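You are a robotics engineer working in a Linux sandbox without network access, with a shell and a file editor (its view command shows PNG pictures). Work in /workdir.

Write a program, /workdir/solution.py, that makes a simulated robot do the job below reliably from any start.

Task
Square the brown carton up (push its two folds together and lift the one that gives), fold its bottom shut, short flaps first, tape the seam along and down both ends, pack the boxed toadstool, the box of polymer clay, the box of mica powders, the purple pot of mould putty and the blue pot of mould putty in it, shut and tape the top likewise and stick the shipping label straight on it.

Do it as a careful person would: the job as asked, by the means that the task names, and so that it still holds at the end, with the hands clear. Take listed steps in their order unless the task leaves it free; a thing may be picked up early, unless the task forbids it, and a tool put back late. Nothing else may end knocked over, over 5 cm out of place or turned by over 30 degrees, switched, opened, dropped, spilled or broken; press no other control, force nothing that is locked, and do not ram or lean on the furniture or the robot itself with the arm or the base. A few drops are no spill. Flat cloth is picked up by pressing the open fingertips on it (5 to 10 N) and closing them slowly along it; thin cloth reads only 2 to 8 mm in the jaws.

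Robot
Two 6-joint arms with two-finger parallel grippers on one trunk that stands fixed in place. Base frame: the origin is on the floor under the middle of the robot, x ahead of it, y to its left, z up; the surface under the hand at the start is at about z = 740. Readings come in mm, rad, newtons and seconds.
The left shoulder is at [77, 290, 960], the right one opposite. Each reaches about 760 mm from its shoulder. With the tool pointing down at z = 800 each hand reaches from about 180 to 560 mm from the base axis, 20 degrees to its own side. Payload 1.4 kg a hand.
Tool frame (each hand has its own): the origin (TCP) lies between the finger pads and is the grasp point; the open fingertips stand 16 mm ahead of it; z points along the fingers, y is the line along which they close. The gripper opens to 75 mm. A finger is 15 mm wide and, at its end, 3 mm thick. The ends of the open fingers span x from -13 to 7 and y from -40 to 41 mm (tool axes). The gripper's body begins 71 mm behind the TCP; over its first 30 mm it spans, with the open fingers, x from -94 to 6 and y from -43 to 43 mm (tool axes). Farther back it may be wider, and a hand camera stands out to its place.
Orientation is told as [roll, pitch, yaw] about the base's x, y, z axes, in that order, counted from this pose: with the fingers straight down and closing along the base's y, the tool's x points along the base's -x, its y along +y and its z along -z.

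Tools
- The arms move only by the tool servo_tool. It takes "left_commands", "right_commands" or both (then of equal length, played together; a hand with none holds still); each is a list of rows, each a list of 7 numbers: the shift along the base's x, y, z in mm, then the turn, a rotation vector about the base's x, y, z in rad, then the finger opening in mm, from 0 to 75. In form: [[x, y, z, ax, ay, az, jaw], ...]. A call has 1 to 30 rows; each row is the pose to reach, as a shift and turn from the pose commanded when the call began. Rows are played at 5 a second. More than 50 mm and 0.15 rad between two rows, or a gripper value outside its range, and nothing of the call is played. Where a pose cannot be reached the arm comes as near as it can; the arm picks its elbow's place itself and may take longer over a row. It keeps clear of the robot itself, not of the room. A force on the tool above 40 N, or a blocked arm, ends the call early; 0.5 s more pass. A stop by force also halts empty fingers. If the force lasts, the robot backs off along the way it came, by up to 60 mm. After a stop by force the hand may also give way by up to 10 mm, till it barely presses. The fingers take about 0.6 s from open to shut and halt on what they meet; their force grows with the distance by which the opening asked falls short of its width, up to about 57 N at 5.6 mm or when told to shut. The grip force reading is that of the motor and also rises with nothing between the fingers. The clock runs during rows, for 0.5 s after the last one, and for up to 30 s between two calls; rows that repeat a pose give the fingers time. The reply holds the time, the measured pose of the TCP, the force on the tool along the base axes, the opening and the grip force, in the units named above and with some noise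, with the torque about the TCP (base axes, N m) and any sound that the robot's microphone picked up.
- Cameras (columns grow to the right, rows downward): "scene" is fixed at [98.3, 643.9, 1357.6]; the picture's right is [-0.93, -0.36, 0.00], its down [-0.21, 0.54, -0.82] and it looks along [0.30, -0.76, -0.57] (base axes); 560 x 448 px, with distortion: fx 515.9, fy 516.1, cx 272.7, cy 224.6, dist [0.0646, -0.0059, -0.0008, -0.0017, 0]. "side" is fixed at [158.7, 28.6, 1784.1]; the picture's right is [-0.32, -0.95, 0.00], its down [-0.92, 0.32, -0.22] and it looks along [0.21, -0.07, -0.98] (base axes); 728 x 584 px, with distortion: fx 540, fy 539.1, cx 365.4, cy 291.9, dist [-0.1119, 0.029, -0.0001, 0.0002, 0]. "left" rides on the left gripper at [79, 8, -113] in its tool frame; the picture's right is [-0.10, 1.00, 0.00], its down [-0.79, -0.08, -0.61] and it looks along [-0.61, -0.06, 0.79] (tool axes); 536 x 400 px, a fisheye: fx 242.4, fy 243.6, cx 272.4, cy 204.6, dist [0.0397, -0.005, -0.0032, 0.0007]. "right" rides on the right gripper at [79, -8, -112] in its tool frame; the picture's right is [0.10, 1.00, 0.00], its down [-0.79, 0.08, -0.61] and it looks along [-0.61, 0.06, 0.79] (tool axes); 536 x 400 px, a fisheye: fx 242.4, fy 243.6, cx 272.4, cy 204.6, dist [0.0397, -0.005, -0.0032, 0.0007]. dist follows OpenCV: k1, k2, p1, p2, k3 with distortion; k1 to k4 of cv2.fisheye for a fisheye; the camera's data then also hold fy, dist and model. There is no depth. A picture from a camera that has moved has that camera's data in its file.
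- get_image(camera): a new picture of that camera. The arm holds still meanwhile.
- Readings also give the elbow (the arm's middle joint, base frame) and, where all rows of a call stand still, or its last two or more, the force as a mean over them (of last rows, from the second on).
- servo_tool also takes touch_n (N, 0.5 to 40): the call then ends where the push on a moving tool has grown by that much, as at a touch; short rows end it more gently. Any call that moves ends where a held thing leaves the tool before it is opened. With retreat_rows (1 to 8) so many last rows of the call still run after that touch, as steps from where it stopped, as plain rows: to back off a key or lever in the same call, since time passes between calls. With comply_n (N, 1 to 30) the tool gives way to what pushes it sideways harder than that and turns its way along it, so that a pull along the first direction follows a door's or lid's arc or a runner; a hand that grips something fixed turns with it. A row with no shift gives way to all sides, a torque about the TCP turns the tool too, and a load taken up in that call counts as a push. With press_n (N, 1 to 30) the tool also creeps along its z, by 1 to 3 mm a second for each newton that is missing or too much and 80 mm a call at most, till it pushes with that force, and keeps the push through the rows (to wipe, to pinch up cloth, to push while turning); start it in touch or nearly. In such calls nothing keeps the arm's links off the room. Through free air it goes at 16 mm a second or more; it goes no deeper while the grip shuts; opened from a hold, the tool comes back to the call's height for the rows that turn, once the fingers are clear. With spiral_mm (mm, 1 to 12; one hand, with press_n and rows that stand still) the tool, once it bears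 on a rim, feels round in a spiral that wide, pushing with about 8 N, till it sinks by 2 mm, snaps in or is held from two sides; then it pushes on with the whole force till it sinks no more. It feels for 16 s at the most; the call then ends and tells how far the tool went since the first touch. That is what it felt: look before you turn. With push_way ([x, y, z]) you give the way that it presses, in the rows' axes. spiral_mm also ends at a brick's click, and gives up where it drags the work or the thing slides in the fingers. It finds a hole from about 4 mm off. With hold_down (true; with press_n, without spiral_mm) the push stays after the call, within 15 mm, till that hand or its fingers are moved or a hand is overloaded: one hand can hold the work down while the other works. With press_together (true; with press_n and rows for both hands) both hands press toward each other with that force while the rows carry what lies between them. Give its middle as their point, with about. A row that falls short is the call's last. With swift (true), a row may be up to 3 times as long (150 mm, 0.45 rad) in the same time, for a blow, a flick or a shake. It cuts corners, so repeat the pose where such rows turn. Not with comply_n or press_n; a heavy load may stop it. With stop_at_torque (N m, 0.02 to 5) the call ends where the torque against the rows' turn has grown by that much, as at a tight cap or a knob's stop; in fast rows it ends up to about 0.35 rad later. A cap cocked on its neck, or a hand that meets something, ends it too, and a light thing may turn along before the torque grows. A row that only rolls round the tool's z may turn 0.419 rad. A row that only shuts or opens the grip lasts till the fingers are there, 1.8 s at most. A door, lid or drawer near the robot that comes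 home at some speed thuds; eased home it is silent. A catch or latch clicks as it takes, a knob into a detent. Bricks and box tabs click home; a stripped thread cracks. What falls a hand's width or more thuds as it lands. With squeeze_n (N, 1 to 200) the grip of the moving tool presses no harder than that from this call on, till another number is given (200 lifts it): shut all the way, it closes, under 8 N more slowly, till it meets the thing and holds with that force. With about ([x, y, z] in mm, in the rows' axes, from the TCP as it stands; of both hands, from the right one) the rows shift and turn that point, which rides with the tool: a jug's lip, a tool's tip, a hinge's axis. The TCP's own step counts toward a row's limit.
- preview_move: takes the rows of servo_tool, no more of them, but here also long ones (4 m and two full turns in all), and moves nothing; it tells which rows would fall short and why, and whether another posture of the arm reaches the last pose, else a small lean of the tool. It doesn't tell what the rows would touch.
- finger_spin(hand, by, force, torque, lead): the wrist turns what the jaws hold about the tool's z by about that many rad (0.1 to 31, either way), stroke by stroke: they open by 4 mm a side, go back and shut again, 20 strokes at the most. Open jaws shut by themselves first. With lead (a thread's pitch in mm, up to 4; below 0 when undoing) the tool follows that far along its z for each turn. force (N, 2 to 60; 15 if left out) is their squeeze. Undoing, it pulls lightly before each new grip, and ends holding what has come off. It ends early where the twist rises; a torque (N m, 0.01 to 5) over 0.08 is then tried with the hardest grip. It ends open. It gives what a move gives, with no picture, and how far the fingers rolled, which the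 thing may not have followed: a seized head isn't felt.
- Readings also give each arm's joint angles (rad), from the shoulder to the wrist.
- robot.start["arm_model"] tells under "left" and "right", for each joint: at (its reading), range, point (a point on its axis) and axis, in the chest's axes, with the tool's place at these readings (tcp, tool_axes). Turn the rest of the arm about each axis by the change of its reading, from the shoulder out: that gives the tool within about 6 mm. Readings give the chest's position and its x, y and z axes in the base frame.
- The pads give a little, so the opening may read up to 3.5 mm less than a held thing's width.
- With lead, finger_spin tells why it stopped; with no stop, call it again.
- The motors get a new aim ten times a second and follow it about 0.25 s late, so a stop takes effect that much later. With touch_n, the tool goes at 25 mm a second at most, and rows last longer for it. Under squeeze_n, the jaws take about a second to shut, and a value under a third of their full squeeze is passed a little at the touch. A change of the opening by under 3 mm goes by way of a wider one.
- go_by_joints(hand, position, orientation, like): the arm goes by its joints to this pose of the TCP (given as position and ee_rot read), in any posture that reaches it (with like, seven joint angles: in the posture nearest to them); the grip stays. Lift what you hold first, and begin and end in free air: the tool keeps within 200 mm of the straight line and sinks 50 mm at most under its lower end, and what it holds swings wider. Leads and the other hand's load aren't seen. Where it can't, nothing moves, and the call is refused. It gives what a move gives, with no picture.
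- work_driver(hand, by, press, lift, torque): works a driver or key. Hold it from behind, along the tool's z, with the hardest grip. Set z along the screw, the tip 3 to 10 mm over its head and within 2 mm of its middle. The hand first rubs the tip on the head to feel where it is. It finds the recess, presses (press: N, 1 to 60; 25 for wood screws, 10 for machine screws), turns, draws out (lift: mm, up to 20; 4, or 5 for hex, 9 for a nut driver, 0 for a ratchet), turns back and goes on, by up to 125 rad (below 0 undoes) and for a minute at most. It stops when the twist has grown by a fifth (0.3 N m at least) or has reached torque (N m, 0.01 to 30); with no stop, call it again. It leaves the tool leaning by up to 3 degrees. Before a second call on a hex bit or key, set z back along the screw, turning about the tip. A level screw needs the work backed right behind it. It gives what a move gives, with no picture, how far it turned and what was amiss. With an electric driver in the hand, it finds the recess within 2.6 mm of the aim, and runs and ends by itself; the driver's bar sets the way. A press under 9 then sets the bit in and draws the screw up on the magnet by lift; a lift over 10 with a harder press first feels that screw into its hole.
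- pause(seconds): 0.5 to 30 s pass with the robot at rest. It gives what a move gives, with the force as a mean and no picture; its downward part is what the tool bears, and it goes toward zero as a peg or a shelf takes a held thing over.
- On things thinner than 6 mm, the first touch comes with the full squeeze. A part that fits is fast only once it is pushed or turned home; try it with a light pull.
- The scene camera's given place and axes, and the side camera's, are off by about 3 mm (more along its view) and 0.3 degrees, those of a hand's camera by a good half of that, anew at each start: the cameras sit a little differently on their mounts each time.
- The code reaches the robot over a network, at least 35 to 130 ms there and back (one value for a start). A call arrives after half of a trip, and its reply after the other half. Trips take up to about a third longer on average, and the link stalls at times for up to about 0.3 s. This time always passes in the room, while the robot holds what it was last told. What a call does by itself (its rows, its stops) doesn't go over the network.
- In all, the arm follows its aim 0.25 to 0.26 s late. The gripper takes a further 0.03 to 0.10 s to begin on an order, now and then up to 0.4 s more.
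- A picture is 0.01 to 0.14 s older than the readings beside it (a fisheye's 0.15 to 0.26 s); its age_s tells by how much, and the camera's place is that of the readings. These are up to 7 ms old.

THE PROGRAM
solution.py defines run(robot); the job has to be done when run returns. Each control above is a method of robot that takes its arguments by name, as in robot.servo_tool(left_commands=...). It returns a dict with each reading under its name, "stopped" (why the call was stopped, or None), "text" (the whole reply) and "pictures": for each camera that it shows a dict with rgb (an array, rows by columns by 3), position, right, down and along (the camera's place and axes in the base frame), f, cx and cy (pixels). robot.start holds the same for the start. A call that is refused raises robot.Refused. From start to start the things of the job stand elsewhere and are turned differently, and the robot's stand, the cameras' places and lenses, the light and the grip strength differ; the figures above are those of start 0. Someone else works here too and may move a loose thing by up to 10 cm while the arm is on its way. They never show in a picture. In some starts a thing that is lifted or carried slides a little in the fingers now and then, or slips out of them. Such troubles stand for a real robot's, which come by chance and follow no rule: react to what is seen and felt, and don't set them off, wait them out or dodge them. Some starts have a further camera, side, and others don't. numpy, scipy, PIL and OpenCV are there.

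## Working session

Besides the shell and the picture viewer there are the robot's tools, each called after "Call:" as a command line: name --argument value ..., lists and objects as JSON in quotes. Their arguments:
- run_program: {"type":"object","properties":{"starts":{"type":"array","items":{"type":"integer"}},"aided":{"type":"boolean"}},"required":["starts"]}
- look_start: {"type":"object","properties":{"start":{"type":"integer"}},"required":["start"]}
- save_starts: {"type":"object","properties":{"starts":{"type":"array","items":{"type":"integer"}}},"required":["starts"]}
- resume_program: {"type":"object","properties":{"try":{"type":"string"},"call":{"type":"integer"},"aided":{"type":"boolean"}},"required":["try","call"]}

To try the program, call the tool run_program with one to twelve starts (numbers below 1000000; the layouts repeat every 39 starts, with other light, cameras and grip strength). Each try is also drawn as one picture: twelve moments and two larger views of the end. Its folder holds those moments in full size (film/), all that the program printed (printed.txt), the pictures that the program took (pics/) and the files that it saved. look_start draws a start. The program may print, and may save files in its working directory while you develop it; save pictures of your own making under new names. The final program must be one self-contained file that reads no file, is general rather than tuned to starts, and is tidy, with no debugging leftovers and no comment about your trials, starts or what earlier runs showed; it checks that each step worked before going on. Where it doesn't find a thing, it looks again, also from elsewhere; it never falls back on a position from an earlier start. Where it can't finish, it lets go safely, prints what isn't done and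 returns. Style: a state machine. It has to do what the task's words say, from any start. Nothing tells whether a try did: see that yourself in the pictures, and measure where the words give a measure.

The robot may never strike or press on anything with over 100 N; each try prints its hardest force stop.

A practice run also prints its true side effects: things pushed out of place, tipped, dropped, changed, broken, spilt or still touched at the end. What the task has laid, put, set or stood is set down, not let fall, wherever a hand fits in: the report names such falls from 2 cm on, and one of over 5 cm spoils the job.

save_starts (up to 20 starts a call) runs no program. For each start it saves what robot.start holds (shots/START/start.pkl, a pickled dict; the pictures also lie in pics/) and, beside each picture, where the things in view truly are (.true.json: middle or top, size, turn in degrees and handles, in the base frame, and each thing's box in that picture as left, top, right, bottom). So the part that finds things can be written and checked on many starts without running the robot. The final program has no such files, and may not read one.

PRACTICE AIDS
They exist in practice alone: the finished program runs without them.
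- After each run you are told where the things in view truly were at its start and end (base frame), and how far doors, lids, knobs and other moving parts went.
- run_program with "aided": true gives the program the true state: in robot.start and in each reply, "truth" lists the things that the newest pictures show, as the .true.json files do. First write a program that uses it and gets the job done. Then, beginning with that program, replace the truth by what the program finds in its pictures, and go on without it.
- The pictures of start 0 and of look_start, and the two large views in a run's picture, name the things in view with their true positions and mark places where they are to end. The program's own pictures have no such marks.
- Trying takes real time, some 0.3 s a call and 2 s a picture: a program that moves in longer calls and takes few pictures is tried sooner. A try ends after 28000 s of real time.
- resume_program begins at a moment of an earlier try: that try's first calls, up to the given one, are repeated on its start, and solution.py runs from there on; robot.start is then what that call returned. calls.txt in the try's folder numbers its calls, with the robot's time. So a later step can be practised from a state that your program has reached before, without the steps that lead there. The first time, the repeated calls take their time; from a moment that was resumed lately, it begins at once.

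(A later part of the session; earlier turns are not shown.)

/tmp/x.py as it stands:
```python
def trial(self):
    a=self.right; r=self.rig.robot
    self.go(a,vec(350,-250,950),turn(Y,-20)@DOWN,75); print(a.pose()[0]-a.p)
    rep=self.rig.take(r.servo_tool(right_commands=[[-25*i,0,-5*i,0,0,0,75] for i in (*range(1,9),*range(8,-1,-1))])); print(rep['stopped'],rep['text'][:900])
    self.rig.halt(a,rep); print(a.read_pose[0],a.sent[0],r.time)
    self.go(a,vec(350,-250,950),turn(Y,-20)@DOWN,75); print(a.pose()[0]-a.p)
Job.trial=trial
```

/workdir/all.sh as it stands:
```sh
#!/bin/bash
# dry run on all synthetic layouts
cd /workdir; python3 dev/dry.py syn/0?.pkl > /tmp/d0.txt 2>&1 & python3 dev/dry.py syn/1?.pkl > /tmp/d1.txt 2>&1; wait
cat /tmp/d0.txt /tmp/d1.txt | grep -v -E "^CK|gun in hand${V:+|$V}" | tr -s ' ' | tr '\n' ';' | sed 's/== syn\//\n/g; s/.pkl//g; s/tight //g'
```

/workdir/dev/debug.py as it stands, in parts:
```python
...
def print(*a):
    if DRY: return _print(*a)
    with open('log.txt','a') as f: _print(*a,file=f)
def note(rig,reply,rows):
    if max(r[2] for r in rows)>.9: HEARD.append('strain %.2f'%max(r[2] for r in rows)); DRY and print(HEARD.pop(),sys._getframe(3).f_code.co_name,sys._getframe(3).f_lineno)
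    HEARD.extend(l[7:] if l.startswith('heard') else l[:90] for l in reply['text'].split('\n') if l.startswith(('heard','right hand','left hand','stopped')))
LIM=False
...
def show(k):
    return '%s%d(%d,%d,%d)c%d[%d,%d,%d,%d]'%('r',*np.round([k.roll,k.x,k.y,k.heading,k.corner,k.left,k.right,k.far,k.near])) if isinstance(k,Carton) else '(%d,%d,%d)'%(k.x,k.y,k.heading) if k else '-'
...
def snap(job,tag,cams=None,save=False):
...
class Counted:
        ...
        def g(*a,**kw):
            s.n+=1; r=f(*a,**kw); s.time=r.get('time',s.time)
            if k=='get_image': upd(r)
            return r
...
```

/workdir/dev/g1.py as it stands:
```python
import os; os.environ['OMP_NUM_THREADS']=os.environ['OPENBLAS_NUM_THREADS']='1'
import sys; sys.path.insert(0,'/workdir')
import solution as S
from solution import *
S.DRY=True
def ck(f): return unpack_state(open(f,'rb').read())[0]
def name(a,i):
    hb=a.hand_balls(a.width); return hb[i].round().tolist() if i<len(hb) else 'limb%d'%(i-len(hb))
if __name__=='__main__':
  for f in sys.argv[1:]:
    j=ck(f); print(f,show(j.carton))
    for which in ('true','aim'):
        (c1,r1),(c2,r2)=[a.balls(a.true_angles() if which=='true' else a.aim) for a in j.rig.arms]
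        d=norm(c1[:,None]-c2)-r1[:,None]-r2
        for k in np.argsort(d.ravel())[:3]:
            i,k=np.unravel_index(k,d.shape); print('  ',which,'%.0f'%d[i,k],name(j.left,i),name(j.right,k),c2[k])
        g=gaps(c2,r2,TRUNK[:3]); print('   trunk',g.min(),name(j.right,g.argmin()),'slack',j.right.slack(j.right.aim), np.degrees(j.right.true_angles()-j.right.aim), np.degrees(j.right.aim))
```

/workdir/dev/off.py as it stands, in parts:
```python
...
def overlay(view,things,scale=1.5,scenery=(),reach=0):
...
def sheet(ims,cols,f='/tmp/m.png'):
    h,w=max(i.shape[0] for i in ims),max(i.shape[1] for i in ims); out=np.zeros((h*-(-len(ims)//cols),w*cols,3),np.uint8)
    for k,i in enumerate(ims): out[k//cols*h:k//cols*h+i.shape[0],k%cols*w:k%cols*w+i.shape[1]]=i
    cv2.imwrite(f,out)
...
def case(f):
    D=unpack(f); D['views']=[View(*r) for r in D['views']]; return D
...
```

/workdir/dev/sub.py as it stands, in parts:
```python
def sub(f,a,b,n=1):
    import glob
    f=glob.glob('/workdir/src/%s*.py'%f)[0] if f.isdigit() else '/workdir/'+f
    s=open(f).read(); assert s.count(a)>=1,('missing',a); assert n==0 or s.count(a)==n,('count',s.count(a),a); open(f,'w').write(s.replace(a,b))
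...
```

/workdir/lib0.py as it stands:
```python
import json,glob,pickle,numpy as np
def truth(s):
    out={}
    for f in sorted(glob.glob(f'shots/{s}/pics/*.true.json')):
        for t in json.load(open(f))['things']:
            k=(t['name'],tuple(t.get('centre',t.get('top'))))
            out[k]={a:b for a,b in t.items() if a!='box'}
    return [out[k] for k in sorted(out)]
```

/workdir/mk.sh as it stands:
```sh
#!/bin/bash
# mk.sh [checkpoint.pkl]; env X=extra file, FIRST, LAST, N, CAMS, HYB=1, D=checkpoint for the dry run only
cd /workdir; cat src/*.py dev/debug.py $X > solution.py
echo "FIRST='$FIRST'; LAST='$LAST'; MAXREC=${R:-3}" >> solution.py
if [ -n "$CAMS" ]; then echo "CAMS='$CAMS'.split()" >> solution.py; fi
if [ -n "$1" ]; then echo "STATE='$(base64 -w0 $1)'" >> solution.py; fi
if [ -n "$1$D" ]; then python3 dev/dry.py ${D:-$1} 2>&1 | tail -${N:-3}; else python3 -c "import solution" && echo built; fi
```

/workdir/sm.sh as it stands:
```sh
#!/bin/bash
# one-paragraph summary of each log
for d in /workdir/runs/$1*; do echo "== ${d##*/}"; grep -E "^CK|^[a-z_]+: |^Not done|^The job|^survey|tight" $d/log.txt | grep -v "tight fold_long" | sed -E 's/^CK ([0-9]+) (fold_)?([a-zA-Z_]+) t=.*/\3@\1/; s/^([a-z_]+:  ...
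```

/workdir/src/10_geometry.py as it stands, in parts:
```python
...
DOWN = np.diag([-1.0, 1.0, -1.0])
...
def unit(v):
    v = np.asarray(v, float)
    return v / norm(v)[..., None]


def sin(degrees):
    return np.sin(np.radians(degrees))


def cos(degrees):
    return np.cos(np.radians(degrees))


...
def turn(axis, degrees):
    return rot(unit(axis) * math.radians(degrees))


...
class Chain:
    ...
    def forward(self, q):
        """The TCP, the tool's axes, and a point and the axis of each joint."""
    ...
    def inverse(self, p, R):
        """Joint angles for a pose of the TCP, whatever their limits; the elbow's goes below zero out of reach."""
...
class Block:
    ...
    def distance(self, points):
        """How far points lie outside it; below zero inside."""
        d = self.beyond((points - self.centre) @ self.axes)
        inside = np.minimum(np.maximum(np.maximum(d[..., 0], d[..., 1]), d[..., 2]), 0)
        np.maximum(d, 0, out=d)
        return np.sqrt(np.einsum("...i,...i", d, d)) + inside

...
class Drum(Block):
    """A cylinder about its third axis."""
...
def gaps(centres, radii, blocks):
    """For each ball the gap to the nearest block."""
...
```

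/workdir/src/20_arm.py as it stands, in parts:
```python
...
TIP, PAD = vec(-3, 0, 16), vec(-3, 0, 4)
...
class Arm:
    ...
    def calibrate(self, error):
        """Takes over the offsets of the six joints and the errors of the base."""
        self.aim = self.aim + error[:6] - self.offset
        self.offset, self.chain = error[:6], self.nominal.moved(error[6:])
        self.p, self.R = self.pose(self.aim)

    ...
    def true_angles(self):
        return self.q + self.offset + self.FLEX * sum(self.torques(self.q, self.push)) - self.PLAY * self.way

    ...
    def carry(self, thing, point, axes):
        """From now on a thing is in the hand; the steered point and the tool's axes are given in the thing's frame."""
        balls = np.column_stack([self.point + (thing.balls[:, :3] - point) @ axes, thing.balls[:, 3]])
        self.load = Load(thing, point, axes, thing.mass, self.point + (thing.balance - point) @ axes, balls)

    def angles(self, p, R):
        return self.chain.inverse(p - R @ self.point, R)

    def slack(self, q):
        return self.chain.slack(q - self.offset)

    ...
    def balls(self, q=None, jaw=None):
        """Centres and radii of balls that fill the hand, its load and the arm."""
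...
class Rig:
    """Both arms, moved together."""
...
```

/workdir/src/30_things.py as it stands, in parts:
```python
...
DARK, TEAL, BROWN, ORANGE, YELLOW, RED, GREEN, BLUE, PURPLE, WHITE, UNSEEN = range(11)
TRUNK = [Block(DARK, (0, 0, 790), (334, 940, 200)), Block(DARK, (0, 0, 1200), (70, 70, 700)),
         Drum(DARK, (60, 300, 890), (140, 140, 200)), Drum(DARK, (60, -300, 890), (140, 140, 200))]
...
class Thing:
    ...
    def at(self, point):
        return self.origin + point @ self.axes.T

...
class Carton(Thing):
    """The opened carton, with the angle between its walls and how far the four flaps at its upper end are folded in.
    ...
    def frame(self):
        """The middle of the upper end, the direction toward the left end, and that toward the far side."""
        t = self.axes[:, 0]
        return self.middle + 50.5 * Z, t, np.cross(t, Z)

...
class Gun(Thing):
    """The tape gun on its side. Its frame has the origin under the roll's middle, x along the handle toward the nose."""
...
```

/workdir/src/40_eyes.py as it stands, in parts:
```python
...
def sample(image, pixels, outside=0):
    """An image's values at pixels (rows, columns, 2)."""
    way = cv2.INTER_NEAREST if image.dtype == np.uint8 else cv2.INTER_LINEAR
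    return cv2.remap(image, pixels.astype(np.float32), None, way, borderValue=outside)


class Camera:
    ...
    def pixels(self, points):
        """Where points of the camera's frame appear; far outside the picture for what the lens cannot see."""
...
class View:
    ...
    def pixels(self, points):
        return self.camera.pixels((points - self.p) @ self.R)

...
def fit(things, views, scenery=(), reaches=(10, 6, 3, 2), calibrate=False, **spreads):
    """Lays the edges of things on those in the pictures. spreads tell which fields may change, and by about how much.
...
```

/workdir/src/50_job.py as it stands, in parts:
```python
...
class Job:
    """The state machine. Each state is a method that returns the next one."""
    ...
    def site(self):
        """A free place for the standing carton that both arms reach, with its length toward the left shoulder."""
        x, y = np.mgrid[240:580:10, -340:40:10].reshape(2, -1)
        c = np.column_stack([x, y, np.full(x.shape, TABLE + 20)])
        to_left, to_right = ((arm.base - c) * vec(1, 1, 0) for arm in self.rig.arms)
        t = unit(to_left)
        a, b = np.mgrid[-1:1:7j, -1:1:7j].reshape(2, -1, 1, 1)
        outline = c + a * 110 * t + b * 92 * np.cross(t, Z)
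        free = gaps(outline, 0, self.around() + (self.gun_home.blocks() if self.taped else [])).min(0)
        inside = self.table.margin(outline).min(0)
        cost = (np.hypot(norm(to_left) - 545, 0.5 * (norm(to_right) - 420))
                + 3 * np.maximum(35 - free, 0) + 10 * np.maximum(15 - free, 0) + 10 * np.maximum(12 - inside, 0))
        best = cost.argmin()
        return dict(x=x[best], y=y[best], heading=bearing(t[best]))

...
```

```bash
cd /workdir && cat > dev/slow.py <<'E'
_move=Rig.move
def move(self,paths,*a,**k):
    if sys._getframe(1).f_code.co_name in SLOW:
        n=max(map(len,paths.values()))
        for i in range(n):
            w={arm:[p[min(i,len(p)-1)]] for arm,p in paths.items()}
            _move(self,w,*a,**k)
            if i==n-1 or any(p[min(i+1,len(p)-1)] is not w[arm][0] for arm,p in paths.items()): snap(JOB[0],'w%d'%i)
    else: _move(self,paths,*a,**k)
Rig.move=move
_go=Job.go
def go(self,*a,**k):
    _go(self,*a,**k)
    if {sys._getframe(i).f_code.co_name for i in (1,2)}&set(SLOW): snap(self,'go')
Job.go=go
E
echo "SLOW=('fold_short_flap','pinch_flap'); VISITS['fold_short_flap']=1; Job.give_up=lambda s:None" > /tmp/x.py; X="dev/slow.py /tmp/x.py" LAST=fold_long_flaps ./mk.sh runs/065_start3/ck_146.pkl
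```

```text
CK 188 None t=50
Not done: shutting and taping the bottom, packing the box of polymer clay, packing the boxed toadstool, packing the box of mica powders, packing the purple pot of mould putty, packing the blue pot of mould putty, shutting and taping the top, sticking the label on, putting the tape gun back
time 50 cpu 1
```

Call:
resume_program --try "065_start3" --call 146 --aided true

```text
start 3: the program ran to its end; ended at 284 s after 83 calls; force stops 0; side effects: none; picture: runs/066_start3/film.png
truly, at the start (base frame, mm): brown carton middle [454.0, -55.0, 742.0], turned -109.0 degrees; boxed toadstool middle [372.0, 129.0, 761.0], turned -9.0 degrees; brown carton inside top [411.0, -40.0, 818.0], turned -109.0 degrees; box of polymer clay middle [295.0, 237.0, 757.0], turned 101.0 degrees; box of mica powders middle [521.0, 131.0, 756.0], turned 147.0 degrees; pot of mould putty middle [392.0, 237.0, 761.0], turned 87.0 degrees; pot of mould putty middle [539.0, 247.0, 761.0], turned -63.0 degrees; shipping label middle [684.0, -383.0, 815.0], turned -68.0 degrees; brown carton back bottom flap middle [321.0, -167.0, 751.0], turned to 0.0 degrees (shut 90.0, open 0.0); brown carton front bottom flap middle [370.0, -26.0, 742.0], turned to 0.0 degrees (shut 90.0, open 0.0); brown carton back wall middle [405.0, -196.0, 751.0], turned to 178.0 degrees (shut 90.0, open 0.0); brown carton left bottom flap middle [383.0, 1.0, 748.0], turned to 0.0 degrees (shut 90.0, open 0.0); brown carton left wall middle [463.0, -26.0, 748.0], turned to 2.0 degrees (shut 90.0, open 0.0); brown carton back top flap middle [489.0, -225.0, 751.0], turned to 0.0 degrees (shut 90.0, open 0.0); brown carton front top flap middle [538.0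, -84.0, 742.0], turned to 0.0 degrees (shut 90.0, open 0.0); brown carton left top flap middle [544.0, -54.0, 748.0], turned to 0.0 degrees (shut 90.0, open 0.0)
truly, at the end (base frame, mm): brown carton middle [362.0, -119.0, 866.0], turned -37.0 degrees; boxed toadstool middle [372.0, 129.0, 761.0], turned -9.0 degrees; brown carton inside top [408.0, -58.0, 911.0], turned -37.0 degrees; box of polymer clay middle [295.0, 237.0, 757.0], turned 101.0 degrees; box of mica powders middle [521.0, 131.0, 756.0], turned 147.0 degrees; pot of mould putty middle [392.0, 237.0, 761.0], turned 87.0 degrees; pot of mould putty middle [539.0, 247.0, 761.0], turned -63.0 degrees; shipping label middle [684.0, -383.0, 815.0], turned -68.0 degrees; brown carton back bottom flap middle [473.0, -7.0, 955.0], turned to -6.5 degrees (shut 90.0, open 0.0); brown carton left bottom flap middle [331.0, 0.0, 951.0], turned to 0.0 degrees (shut 90.0, open 0.0); brown carton front bottom flap middle [361.0, -120.0, 955.0], turned to -1.5 degrees (shut 90.0, open 0.0); brown carton right bottom flap middle [492.0, -120.0, 949.0], turned to 20.5 degrees (shut 90.0, open 0.0); brown carton back wall middle [471.0, -11.0, 866.0], turned to 98.6 degrees (shut 90.0, open 0.0); brown carton left wall middle [331.0, 0.0, 866.0], turned to 81.4 degrees (shut 90.0, open 0.0); brown carton right wall middle [501.0, -129.0, 866.0], turned to 81.4 degrees (shut 90.0, open 0.0); brown carton left top flap middle [331.0, 0.0, 782.0], turned to 0.0 degrees (shut 90.0, open 0.0)
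truly, parts that move: brown carton back bottom flap turns from 90 (shut) to 0 (open) degrees: 0 at the start, -17.6 to 0 on the way, -6.5 at the end; brown carton front bottom flap turns from 90 (shut) to 0 (open) degrees: 0 at the start, -13.9 to 0 on the way, -1.5 at the end; brown carton back wall turns from 90 (shut) to 0 (open) degrees: 178 at the start, 45 to 178 on the way, 98.6 at the end; brown carton left bottom flap turns from 90 (shut) to 0 (open) degrees: 0 at the start, 0 to 0 on the way, 0 at the end; brown carton left wall turns from 90 (shut) to 0 (open) degrees: 2 at the start, 2 to 135 on the way, 81.4 at the end; brown carton back top flap turns from 90 (shut) to 0 (open) degrees: 0 at the start, 0 to 0.1 on the way, 0.1 at the end; brown carton front top flap turns from 90 (shut) to 0 (open) degrees: 0 at the start, 0 to 3.8 on the way, 1.4 at the end; brown carton left top flap turns from 90 (shut) to 0 (open) degrees: 0 at the start, 0 to 0 on the way, 0 at the end
```

```bash
cd /workdir && cat runs/066*/log.txt | cut -c1-130
```

```text
14 go bb=-7 lw=71 (355,-130,866|133,90) l(0,3,0)w55 r(0,-1,2)w75 
15 confirm carton r90(421,-94,133)c71[0,0,-7,0] guess (1,2,0,1,2,-2,3,-2) err (2,1,1,-1,0,-2,3,-2) 255/365/0% 
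16 w0 bb=-7 lw=71 (355,-130,866|133,90) l(0,2,0)w55 r(0,-1,2)w75 
17 w1 bb=-7 lw=71 (355,-130,866|133,90) l(0,2,0)w55 r(0,-1,2)w75 
18 w6 bb=-7 lw=69 (361,-123,866|133,80) l(-1,2,-3)w3 r(0,-1,2)w75 
19 go bb=-7 fb=-3 lw=69 (361,-122,865|133,80) l(-1,2,-4)w3 r(2,-2,-1)w0 
20 w0 bb=-7 fb=-3 lw=69 (361,-123,865|133,80) l(-2,2,-4)w3 r(2,-2,-1)w0 
21 w1 bb=-7 fb=-3 lw=71 (361,-123,865|133,80) l(-2,2,-4)w3 r(2,-3,-1)w0 
22 w2 bb=-7 fb=-3 lw=77 rb=4 (361,-123,865|134,80) l(-2,2,-4)w3 r(4,-5,-2)w0 
23 w3 bb=-7 fb=-3 lw=88 rb=10 (361,-122,865|134,81) l(-1,2,-4)w3 r(3,-4,0)w0 
24 w4 bb=-7 fb=-3 lw=94 rb=18 (361,-122,865|134,81) l(-1,3,-4)w3 r(3,-5,0)w0 
25 w5 bb=-7 fb=-3 lw=96 rb=25 (361,-122,865|134,81) l(-1,3,-4)w3 r(4,-6,2)w0 
26 w6 bb=-7 fb=-4 lw=103 rb=26 (361,-122,865|134,81) l(-1,2,-4)w3 r(13,-8,0)w0 
27 w7 bb=-7 fb=-6 lw=107 rb=27 (362,-121,865|134,83) l(0,4,-4)w3 r(15,-11,4)w0 
28 w8 bb=-7 fb=-9 lw=108 rb=32 (363,-119,865|135,85) l(1,6,-4)w3 r(18,-10,7)w0 
29 w9 bb=-7 fb=-11 lw=108 rb=37 (363,-118,865|135,87) l(2,7,-4)w3 r(19,-9,10)w0 
30 w10 bb=-7 fb=-12 lw=106 rb=42 (363,-118,865|135,88) l(3,7,-3)w3 r(22,-11,13)w0 
31 w11 bb=-7 fb=-13 lw=106 rb=43 (363,-118,865|135,88) l(3,7,-3)w3 r(27,-10,15)w0 
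32 w12 bb=-7 fb=-13 lw=106 rb=42 (363,-118,865|135,88) l(3,7,-3)w3 r(27,-9,22)w0 
33 w13 bb=-7 fb=-14 lw=103 rb=39 (363,-119,865|135,89) l(3,7,-3)w3 r(25,-7,29)w0 
34 bent bb=-7 fb=-14 lw=103 rb=39 (363,-119,865|135,89) l(3,7,-3)w3 r(25,-7,29)w0 
35 w0 bb=-7 fb=-14 lw=104 rb=38 (363,-119,865|135,89) l(3,8,-4)w3 r(24,-4,29)w0 
36 w1 bb=-7 fb=-14 lw=109 rb=40 (363,-118,865|135,89) l(3,8,-4)w3 r(23,-6,20)w0 
37 w2 bb=-7 fb=-14 lw=109 rb=40 (364,-117,865|136,89) l(3,8,-4)w3 r(29,-10,14)w0 
38 w3 bb=-6 fb=-13 lw=109 rb=39 (365,-116,866|136,88) l(4,9,-4)w3 r(29,-9,12)w0 
39 w4 bb=-6 fb=-10 lw=107 rb=37 (362,-118,865|135,85) l(1,7,-4)w3 r(26,-3,9)w0 
40 w5 bb=-6 fb=-8 lw=105 rb=34 (360,-120,865|135,84) l(0,5,-4)w3 r(19,-4,9)w0 
41 w6 bb=-6 fb=-7 lw=104 rb=34 (360,-120,865|135,83) l(-1,5,-4)w3 r(14,-3,4)w0 
42 w7 bb=-6 fb=-5 lw=102 rb=30 (359,-121,865|134,81) l(-2,4,-5)w3 r(9,-2,2)w0 
43 go bb=-6 fb=-3 lw=82 rb=20 (359,-122,865|134,80) l(-2,3,-4)w3 r(-1,-1,-2)w75 
44 w4 bb=-6 lw=81 rb=20 (362,-119,866|143,90) l(-2,3,-5)w50 r(-1,-1,-2)w75 
45 w5 bb=-6 lw=81 rb=20 (362,-119,866|143,90) l(-1,0,-1)w50 r(-1,-1,-2)w75 
46 find carton r90(412,-61,143)c81[0,20,-6,-2] guess (-4,-12,-10,8,2,56,2,0) err (0,0,0,0,0,0,0,-2) 235/356/0% 
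CK 229 fold_short_flap t=283
CK 229 None t=283
Not done: shutting and taping the bottom, packing the box of polymer clay, packing the boxed toadstool, packing the box of mica po
```

```bash
cd /workdir && cat > dev/g2.py <<'E'
from g1 import *
j=ck('runs/065_start6/ck_279.pkl'); r=j.right
def stroke(c,t0=85,t1=38,lean=15):
    top,t,n=c.frame(); G=turn(Y,-lean)@turn(Z,180)@DOWN
    r.point=PAD; r.carry(Gun(),Gun.GRIP,G); r.point=PAD+(Gun.ROLLER-Gun.GRIP)@G
    out=[]
    for along,up in ((-150,-60),(-117,0),(-60,13),(20,13),(95,13),(118,0),(118,-62),(175,-35),(175,50)):
        tilt=np.interp(along,(-60,95),(t0,t1)); nose=-t*cos(tilt)-Z*sin(tilt); A=np.column_stack([nose,np.cross(nose,n),-n])
        out.append(r.angles(top+along*t+up*Z,A@G))
    q=np.array(out); c,rad=r.balls(q,22)
    return gaps(c[:,:-2],rad[:-2],TRUNK[:3]).min(), np.degrees(r.slack(q).min())
r.calibrate(np.zeros(11))
if __name__=='__main__':
  for s in range(20):
    k=ck('syn/%02d.pkl'%s); k.gun=Gun(400,-600); st=k.site(); c=Carton(roll=90,**st)
    print(s,show(c)[3:18],*['%4d/%d'%stroke(replace(c,heading=c.heading+d),t1=t1,lean=l) for d,t1,l in ((0,38,15),(-10,38,15),(-20,38,15),(10,38,15),(0,50,15),(0,38,0),(0,38,30))], ' up','%4d/%d'%stroke(replace(c,roll=270)))
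E
cd dev && cd .. && PYTHONPATH=dev python3 dev/g2.py
```

```text
Traceback (most recent call last):
  File "/workdir/dev/g2.py", line 1, in <module>
    from g1 import *
  File "/workdir/dev/g1.py", line 3, in <module>
    import solution as S
  File "/workdir/solution.py", line 8, in <module>
    import cv2
ModuleNotFoundError: No module named 'cv2'
```

```bash
cd /workdir && python3 dev/g2.py; grep -h "would meet" -r runs/0[0-5]*/printed.txt runs/0*/log.txt | sed -E 's/.*would meet/would meet/' | cut -c1-60 | sort | uniq -c | sort -rn | head
```

```text
0 (380,-150,125)c  -35/3    2/5   29/1  -60/-3  -13/1  -30/-3  -24/12  up  -35/4
1 (480,-70,139)c9   12/24   29/28   45/22    4/19   39/25   23/20   11/25  up   12/26
2 (480,-90,137)c9   15/22   33/27   50/22    7/17   42/23   27/20   14/25  up   15/25
3 (430,-100,133)c  -14/14   12/19   35/14  -36/9    9/14   -6/11   -9/17  up  -14/17
4 (430,-100,133)c  -14/14   12/19   35/14  -36/9    9/14   -6/11   -9/17  up  -14/17
5 (430,-100,133)c  -14/14   12/19   35/14  -36/9    9/14   -6/11   -9/17  up  -14/17
6 (380,-190,123)c  -27/-2    9/4   39/0  -66/-9   -1/-3  -22/-10  -16/8  up  -27/-3
7 (410,-140,129)c  -19/7   12/13   36/9  -48/1    3/6   -9/2  -11/14  up  -19/9
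8 (430,-100,133)c  -14/14   12/19   35/14  -36/9    9/14   -6/11   -9/17  up  -14/17
9 (430,-100,133)c  -14/14   12/19   35/14  -36/9    9/14   -6/11   -9/17  up  -14/17
10 (430,-100,133)c  -14/14   12/19   35/14  -36/9    9/14   -6/11   -9/17  up  -14/17
11 (480,-80,138)c9   14/23   31/28   48/22    5/18   40/24   25/20   12/25  up   14/25
12 (430,-100,133)c  -14/14   12/19   35/14  -36/9    9/14   -6/11   -9/17  up  -14/17
13 (470,-70,138)c9    6/23   24/27   41/21   -3/19   32/24   16/20    5/24  up    6/26
14 (430,-100,133)c  -14/14   12/19   35/14  -36/9    9/14   -6/11   -9/17  up  -14/17
15 (470,-220,128)c   39/8   61/12   81/18   25/-2   73/7   53/6   32/15  up   33/10
16 (430,-100,133)c  -14/14   12/19   35/14  -36/9    9/14   -6/11   -9/17  up  -14/17
17 (370,-210,121)c  -29/-6    9/1   41/-3  -72/-13   -5/-7  -26/-15  -19/4  up  -29/-8
18 (430,-130,131)c   -9/10   18/17   40/14  -32/6   15/11    2/7   -6/17  up   -9/13
19 (470,-90,136)c9    9/21   28/26   46/20   -1/17   35/21   20/19    8/23  up    9/24
      8 would meet the robo
      4 would meet
      1 would meet the robot's body; short by 10.0 mm and 0.0 rad)
      1 would meet the ro
      1 would meet the other arm; short by 11.0 mm and 0.07 rad)']
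```

```bash
cd /workdir && cat dev/sub.py && ./mk.sh && V="box|pot of|park|in hand|The job" ./all.sh > /tmp/before.txt; cut -c1-330 /tmp/before.txt
```

```text
def sub(f,a,b,n=1):
    import glob
    f=glob.glob('/workdir/src/%s*.py'%f)[0] if f.isdigit() else '/workdir/'+f
    s=open(f).read(); assert s.count(a)>=1,('missing',a); assert n==0 or s.count(a)==n,('count',s.count(a),a); open(f,'w').write(s.replace(a,b))
def method(f,name,text):
    import glob,re
    f=glob.glob('/workdir/src/%s*.py'%f)[0]; s=open(f).read()
    m=list(re.finditer(r'^( *)def %s\(.*?(?=^\1(?:def |@|# ---|class )|^\S|\Z)'%name,s,re.S|re.M)); assert len(m)==1,(name,len(m)); m=m[0]
    old=m.group(0); open(f,'w').write(s[:m.start()]+(text.strip('\n')+old[len(old.rstrip('\n')):] if text else '')+s[m.end():])
built

00; fold_long_flaps 1557 left -0.01; fold_long_flaps 1557 left -0.31; label 0.74 35 21 -1;time 906 cpu 31;
01; fold_long_flaps 1557 left 0.06; fold_long_flaps 1557 left -0.30; label 0.73 25 17 -1;time 1041 cpu 32;
02; fold_long_flaps 1557 left 0.13; fold_long_flaps 1557 left -0.08; label 0.80 -35 21 1;time 1037 cpu 31;
03; fold_long_flaps 1557 left 0.00; fold_long_flaps 1557 left -0.31; label 1.04 -30 21 1;time 956 cpu 33;
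04; fold_long_flaps 1557 left 0.00; fold_long_flaps 1557 left -0.31; label 0.78 -25 29 1;time 944 cpu 30;
05; fold_long_flaps 1557 left 0.00; fold_long_flaps 1557 left -0.31; label 0.99 20 21 -1;time 964 cpu 31;
06; fold_long_flaps 1557 left 0.11; fold_long_flaps 1557 left -0.30; label 1.00 30 21 -1;time 937 cpu 29;
07; fold_long_flaps 1557 left 0.18; fold_long_flaps 1557 left -0.28; label 0.46 -20 29 1;time 910 cpu 31;
08; fold_long_flaps 1557 left 0.00; fold_long_flaps 1557 left -0.31; label 0.87 15 17 -1;time 924 cpu 37;
09; fold_long_flaps 1557 left 0.00; fold_long_flaps 1557 left -0.31; label 0.64 45 13 -1;time 920 cpu 29;
10; fold_long_flaps 1557 left 0.00; fold_long_flaps 1557 left -0.31; label 0.67 15 17 -1;time 964 cpu 35;
11; fold_long_flaps 1557 left 0.10; fold_long_flaps 1557 left -0.29; label 0.69 20 17 -1;time 1001 cpu 35;
12; fold_long_flaps 1557 left 0.00; fold_long_flaps 1557 left -0.31; label 1.02 25 21 -1;time 975 cpu 36;
13; fold_long_flaps 1557 left 0.09; fold_long_flaps 1557 left -0.29; label 0.30 75 17 -1;time 935 cpu 29;
14; fold_long_flaps 1557 left 0.00; fold_long_flaps 1557 left -0.31; label 0.71 45 21 -1;time 982 cpu 30;
15; label 0.82 40 9 -1;time 1021 cpu 30;
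16; fold_long_flaps 1557 left 0.00; fold_long_flaps 1557 left -0.31; label 0.72 45 21 -1;time 888 cpu 25;
17; fold_long_flaps 1557 left 0.14; fold_long_flaps 1557 left -0.29; label 0.84 -20 29 1;time 958 cpu 30;
18; fold_long_flaps 1557 left 0.09; fold_long_flaps 1557 left -0.29; label 0.86 -25 29 1;time 955 cpu 32;
19; fold_long_flaps 1557 left 0.17; fold_long_flaps 1557 left -0.28; label 0.73 20 13 -1;time 1001 cpu 32;
```

```bash
cd /workdir && python3 - <<'E'
import sys; sys.path.insert(0,'dev')
from sub import *
sub('50','''"""A free place for the standing carton that both arms reach, with its length toward the left shoulder."""''','''"""A free place for the standing carton that both arms reach, turned so that the gun passes the robot's post."""''')
sub('50','t = unit(to_left)\n','t = unit(to_left + 200 * X)\n')
sub('dev/debug.py',"else l[:90] for","else l[:12]+l[-130:] for")
E
echo LIM=True > /tmp/l.py; X=/tmp/l.py N=60 D="syn/03.pkl" ./mk.sh | grep -v -E "^CK|box|pot" | cut -c1-250
```

```text
   z [ 0.4 -0.9 -0. ] slack 0.47 19
   limits ((3.15), (69.4), 0, 0, 2, np.int64(9)) ((5.87), (94.0), 0, 2, 19, [84.0, 8.0, -119.0, 16.0]) ((5.99), (95.8), 0, 2, 21, [84.0, 8.0, -119.0, 16.0])
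   z [ 0.4 -0.9 -0. ] slack 0.42 19
   limits ((3.25), (71.4), 0, 0, 2, np.int64(9)) ((5.31), (81.0), 0, 2, 17, [-58.0, -30.0, -76.0, 12.0]) ((5.34), (68.5), 0, 2, 18, [-6.0, -30.0, -76.0, 12.0])
   z [ 0.4 -0.9 -0. ] slack 0.34 19
   limits ((3.27), (71.9), 0, 0, 2, np.int64(9)) ((4.05), (61.8), 0, 2, 17, [-58.0, -30.0, -76.0, 12.0]) ((4.24), (64.5), 0, 2, 16, [-83.0, -15.0, -57.0, 12.0])
   z [ 0.4 -0.9 -0. ] slack 0.23 19
   limits ((2.49), (28.6), 0, 2, 17, [-62.0, -13.0, -44.0, 10.0]) ((2.57), (39.1), 0, 2, 16, [-83.0, -15.0, -57.0, 12.0]) ((3.21), (70.5), 0, 0, 2, np.int64(9))
   z [ 0.4 -0.9 -0. ] slack 0.08 19
   limits ((0.11), (0.6), 0, 2, 18, [-33.0, -7.0, -13.0, 5.0]) ((1.79), (14.5), 0, 2, 17, [-46.0, -9.0, -28.0, 7.0]) ((2.16), (32.8), 0, 2, 16, [-83.0, -15.0, -57.0, 12.0])
  tight fold_long_flaps 1557 left 0.11
  in hand [0. 0. 0.] [0. 0. 0.]
   z [-0.  -0.9 -0.4] slack 0.38 12
   limits ((-0.41), (-1.2), 0, 2, 16, [2.0, 2.0, 14.0, 2.0]) ((1.58), (7.5), 0, 2, 14, [-1.0, 5.0, -15.0, 5.0]) ((2.11), (22.5), 0, 2, 12, [-8.0, 12.0, -54.0, 12.0])
  tight tape 1719 left -1.17
   z [ 0.3 -0.9 -0.3] slack 0.57 14
   limits ((2.78), (61.3), 0, 0, 2, np.int64(9)) ((6.18), (98.9), 0, 1, 4, [84.0, 8.0, -119.0, 16.0]) ((7.0), (111.9), 0, 2, 14, [84.0, 8.0, -119.0, 16.0])
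   z [ 0.4 -0.9 -0.3] slack 0.73 14
   limits ((3.0), (65.9), 0, 0, 2, np.int64(9)) ((6.36), (101.8), 0, 1, 4, [84.0, 8.0, -119.0, 16.0]) ((6.61), (84.8), 0, 2, 13, [-6.0, -30.0, -76.0, 12.0])
   z [ 0.5 -0.8 -0.3] slack 0.58 14
   limits ((3.07), (67.6), 0, 0, 2, np.int64(9)) ((4.49), (68.4), 0, 2, 12, [-58.0, -30.0, -76.0, 12.0]) ((4.59), (69.9), 0, 2, 11, [-58.0, -30.0, -76.0, 12.0])
   z [ 0.6 -0.8 -0.2] slack 0.34 14
   limits ((2.28), (34.6), 0, 2, 11, [-83.0, -15.0, -57.0, 12.0]) ((2.46), (28.3), 0, 2, 12, [-62.0, -13.0, -44.0, 10.0]) ((2.77), (44.4), 0, 2, 10, [-83.0, -30.0, -76.0, 12.0])
   z [ 0.6 -0.8 -0.1] slack 0.01 14
   limits ((-0.29), (-1.5), 0, 2, 13, [-33.0, -7.0, -13.0, 5.0]) ((0.62), (5.0), 0, 2, 12, [-46.0, -9.0, -28.0, 7.0]) ((1.09), (16.5), 0, 2, 10, [-83.0, -15.0, -57.0, 12.0])
  tight fold_long_flaps 1557 left -0.29
  in hand [-0.  0.  0.] [0. 0. 0.]
   z [ 0.  -0.9 -0.4] slack 0.45 7
   limits ((0.04), (0.1), 0, 2, 11, [2.0, 2.0, 14.0, 2.0]) ((1.4), (10.2), 0, 2, 9, [-4.0, 8.0, -32.0, 8.0]) ((1.58), (16.9), 0, 2, 7, [-8.0, 12.0, -54.0, 12.0])
  tight tape 1719 left -0.23
  label 0.75 -10 29 1
  in hand [0. 0. 0.] [0. 0. 0.]
The job is done.
time 935 cpu 32
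```

```bash
cd /workdir && cat > dev/g3.py <<'E'
from off import *
ims=[]
for f in ['065_start3/v000','065_start3/v032','065_start6/v029','065_start1/v000']:
    D=case('/workdir/runs/%s.pkl'%f); g=D['got']
    (g,),_=fit([g],D['views'],D['scenery'])
    for v in D['views']:
        if v.camera.name=='scene': continue
        P=np.insert(np.mgrid[-70:150:.4,70:-100:-.4].T,2,28.,-1)
        im=np.uint8(np.clip((sample(v.rgb,v.pixels(g.at(P)))/255)**.6*255,0,255))[...,::-1].copy()
        px=lambda x,y:(int((x+70)/.4),int((70-y)/.4))
        cv2.circle(im,px(105,-60),25,(0,255,0),1)
        for a,c in((38,(255,0,0)),(50,(0,0,255))): cv2.line(im,px(105+10*cos(a),-60+10*sin(a)),px(105+10*cos(a)-62*sin(a),-60+10*sin(a)+62*cos(a)),c,1)
        ims.append(im)
sheet(ims[:6],3)
E
python3 dev/g3.py
```

```text
(no output)
```

View /tmp/m.png

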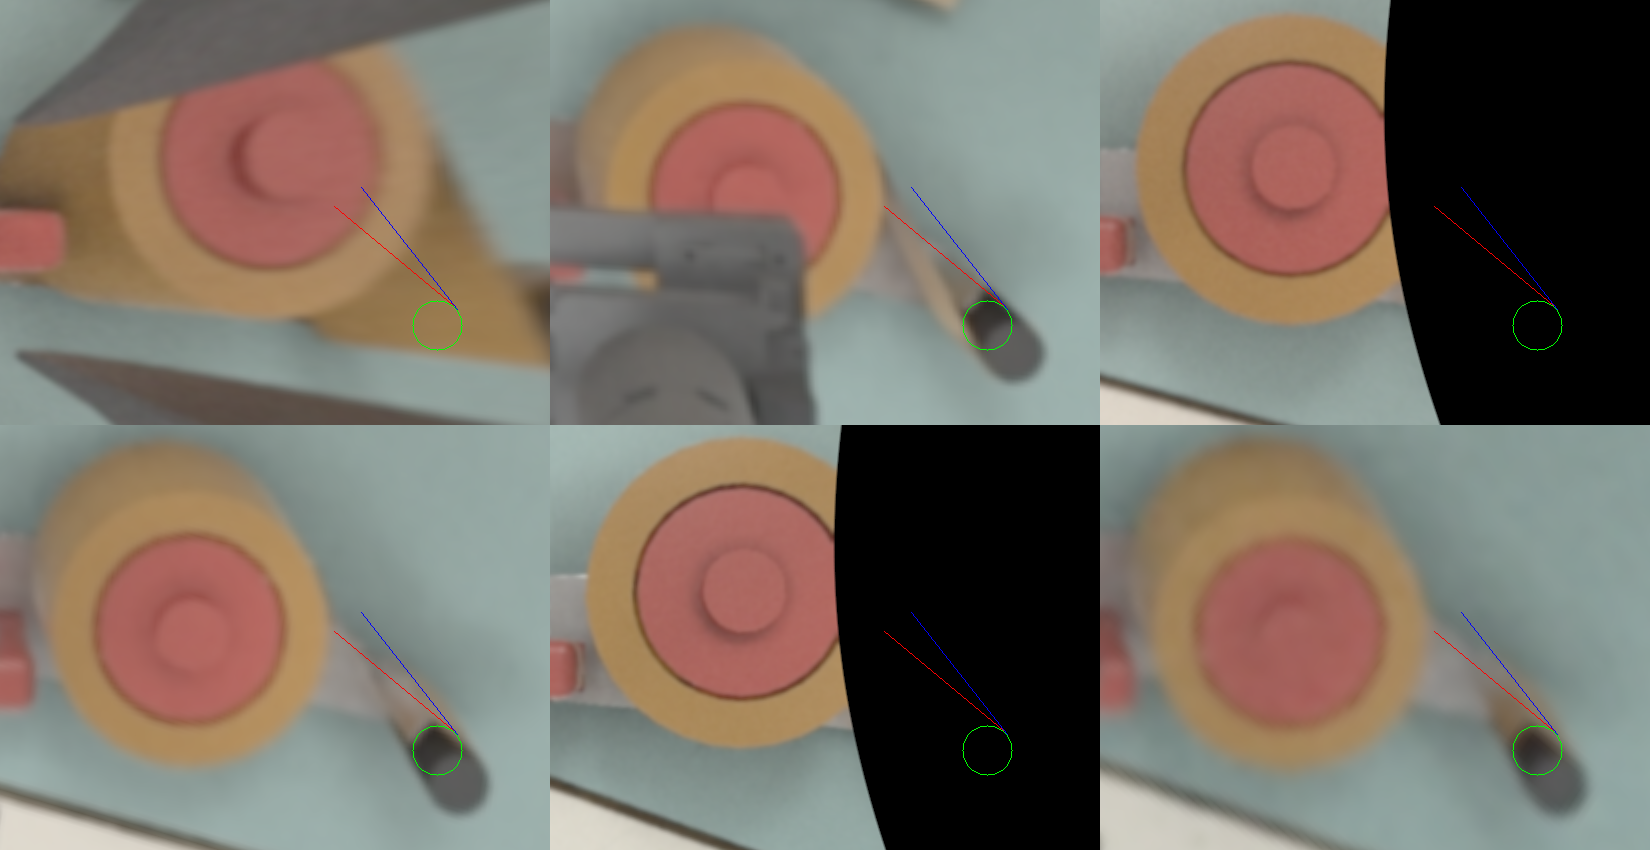

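```bash
cd /workdir && grep -n -B3 -A2 "robot's body\|would meet" runs/065_start0/log.txt | cut -c1-200 | head -12; cat > /tmp/t.py <<'E'
import sys; sys.path.insert(0,'dev')
from g1 import *
for f in ['065_start6/ck_279','065_start3/ck_287','065_start17/ck_288']+[f[5:-4] for f in sys.argv[1:]]:
    j=ck('runs/%s.pkl'%f); r=j.right; c,rad=r.balls(r.true_angles()); o=r.chain.forward(r.true_angles())[2]
    print(f,'pitch',o[3],'wrist',o[4],'bulge',c[-11],[b.distance(c[-11])-39 for b in TRUNK[:2]], 'read',r.nominal.forward(r.q)[2][3:5].ravel(),'sent',r.nominal.forward(r.nominal.inverse(*r.sent))[2][3:5].ravel())
E
./sm.sh 065_start0 | cut -c1-700;  ./sm.sh 065_start12 | cut -c1-900; python3 /tmp/t.py; cat > dev/g4.py <<'E'
from off import *
class T(Thing):
    def looks(s): return [TRUNK[0],Drum(DARK,(0,0,1200),(60,60,620)),*TRUNK[2:]]+[Drum(DARK,(0,0,z),(60,60,50)) for z in (1000,1100,1200)]
ims=[]
for f in ['065_start3/v013','065_start6/v013']:
    for v in case('/workdir/runs/%s.pkl'%f)['views']:
        if not v.camera.arm: v.rgb=(v.rgb/255)**.6*255; ims.append(overlay(v,[T()],1.1))
sheet(ims,2)
E
python3 dev/g4.py
```

```text
== 065_start0
survey (306,-188,94) (-4,-1,-1,0) 0.77 (1,2,0,0) (3,1,0,0) (-1,1,1,0) (-1,1,0,0) (-1,1,1,0) (-1,1,1,0) (-1,0,1,0) park_gun@77 square@104 stand_up@135 short@159 short@184 short@211 long@234 tape@263 [[tape: a pose is out of reach]] recover@297 [[recover: a pose is out of reach]] recover@308 [[recover: stopped in row 5 (right hand): the arm was blocked; the commanded pose is now the measured one]] recover@313 [[recover: something is in the way of the tape gun]] recover@326 [[recover: something is in the way of the tape gun]] recover@337 Not done: packing the box of polymer c 

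== 065_start12
survey (488,-89,102) (-1,5,0,0) 0.77 (2,1,0,0) (1,1,0,0) (0,0,0,0) (0,0,0,0) (-1,0,-1,0) (0,-1,0,0) (0,-1,0,0) park_gun@78 square@103 square@140 [[square: stopped in row 11 (right hand): the force on the tool passed its limit at 40 N (the readings are from after the stop); the commanded pose is now the measured one]] recover@152 square@194 stand_up@223 short@246 short@266 short@287 short@306 long@327 tape@352 [[tape: the tape gun is held up]] recover@384 long@433 [[fold_long_flaps: the left hand finds no posture for its work]] recover@435 long@456 [[fold_long_flaps: the left hand finds no posture for its work]] recover@458 long@479 [[fold_long_flaps: the left hand finds no posture for its work]] recover@481 Not done: shutting and taping the bott 

065_start6/ck_279 pitch [  45.2  -72.1 1101.8] wrist [  40.     0.4 1087.9] bulge [  38.6   12.  1148.8] [np.float64(219.8453335654649), np.float64(-35.35460016839322)] read [  40.9  -67.7 1106.2   34.8    5.4 1096. ] sent [  51.3  -69.8 1081.9   48.7   -0.6 1055.8]
065_start3/ck_287 pitch [  50.2  -98.5 1122.2] wrist [  46.9  -27.1 1102.8] bulge [  45.1  -10.9 1162.6] [np.float64(233.57334283187492), np.float64(-28.945253071535078)] read [  47.7  -96.7 1129.    43.2  -24.6 1112.7] sent [  48.4  -97.8 1129.8   44.3  -25.3 1115.8]
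065_start17/ck_288 pitch [  37.9  -73.8 1109.1] wrist [  31.9   -2.1 1091.7] bulge [  30.9   12.5 1151.9] [np.float64(222.92595415865117), np.float64(-43.134891108859904)] read [  41.1  -76.  1108.5   35.1   -4.9 1088.8] sent [  51.1  -80.2 1081.2   48.5  -15.8 1045. ]
```

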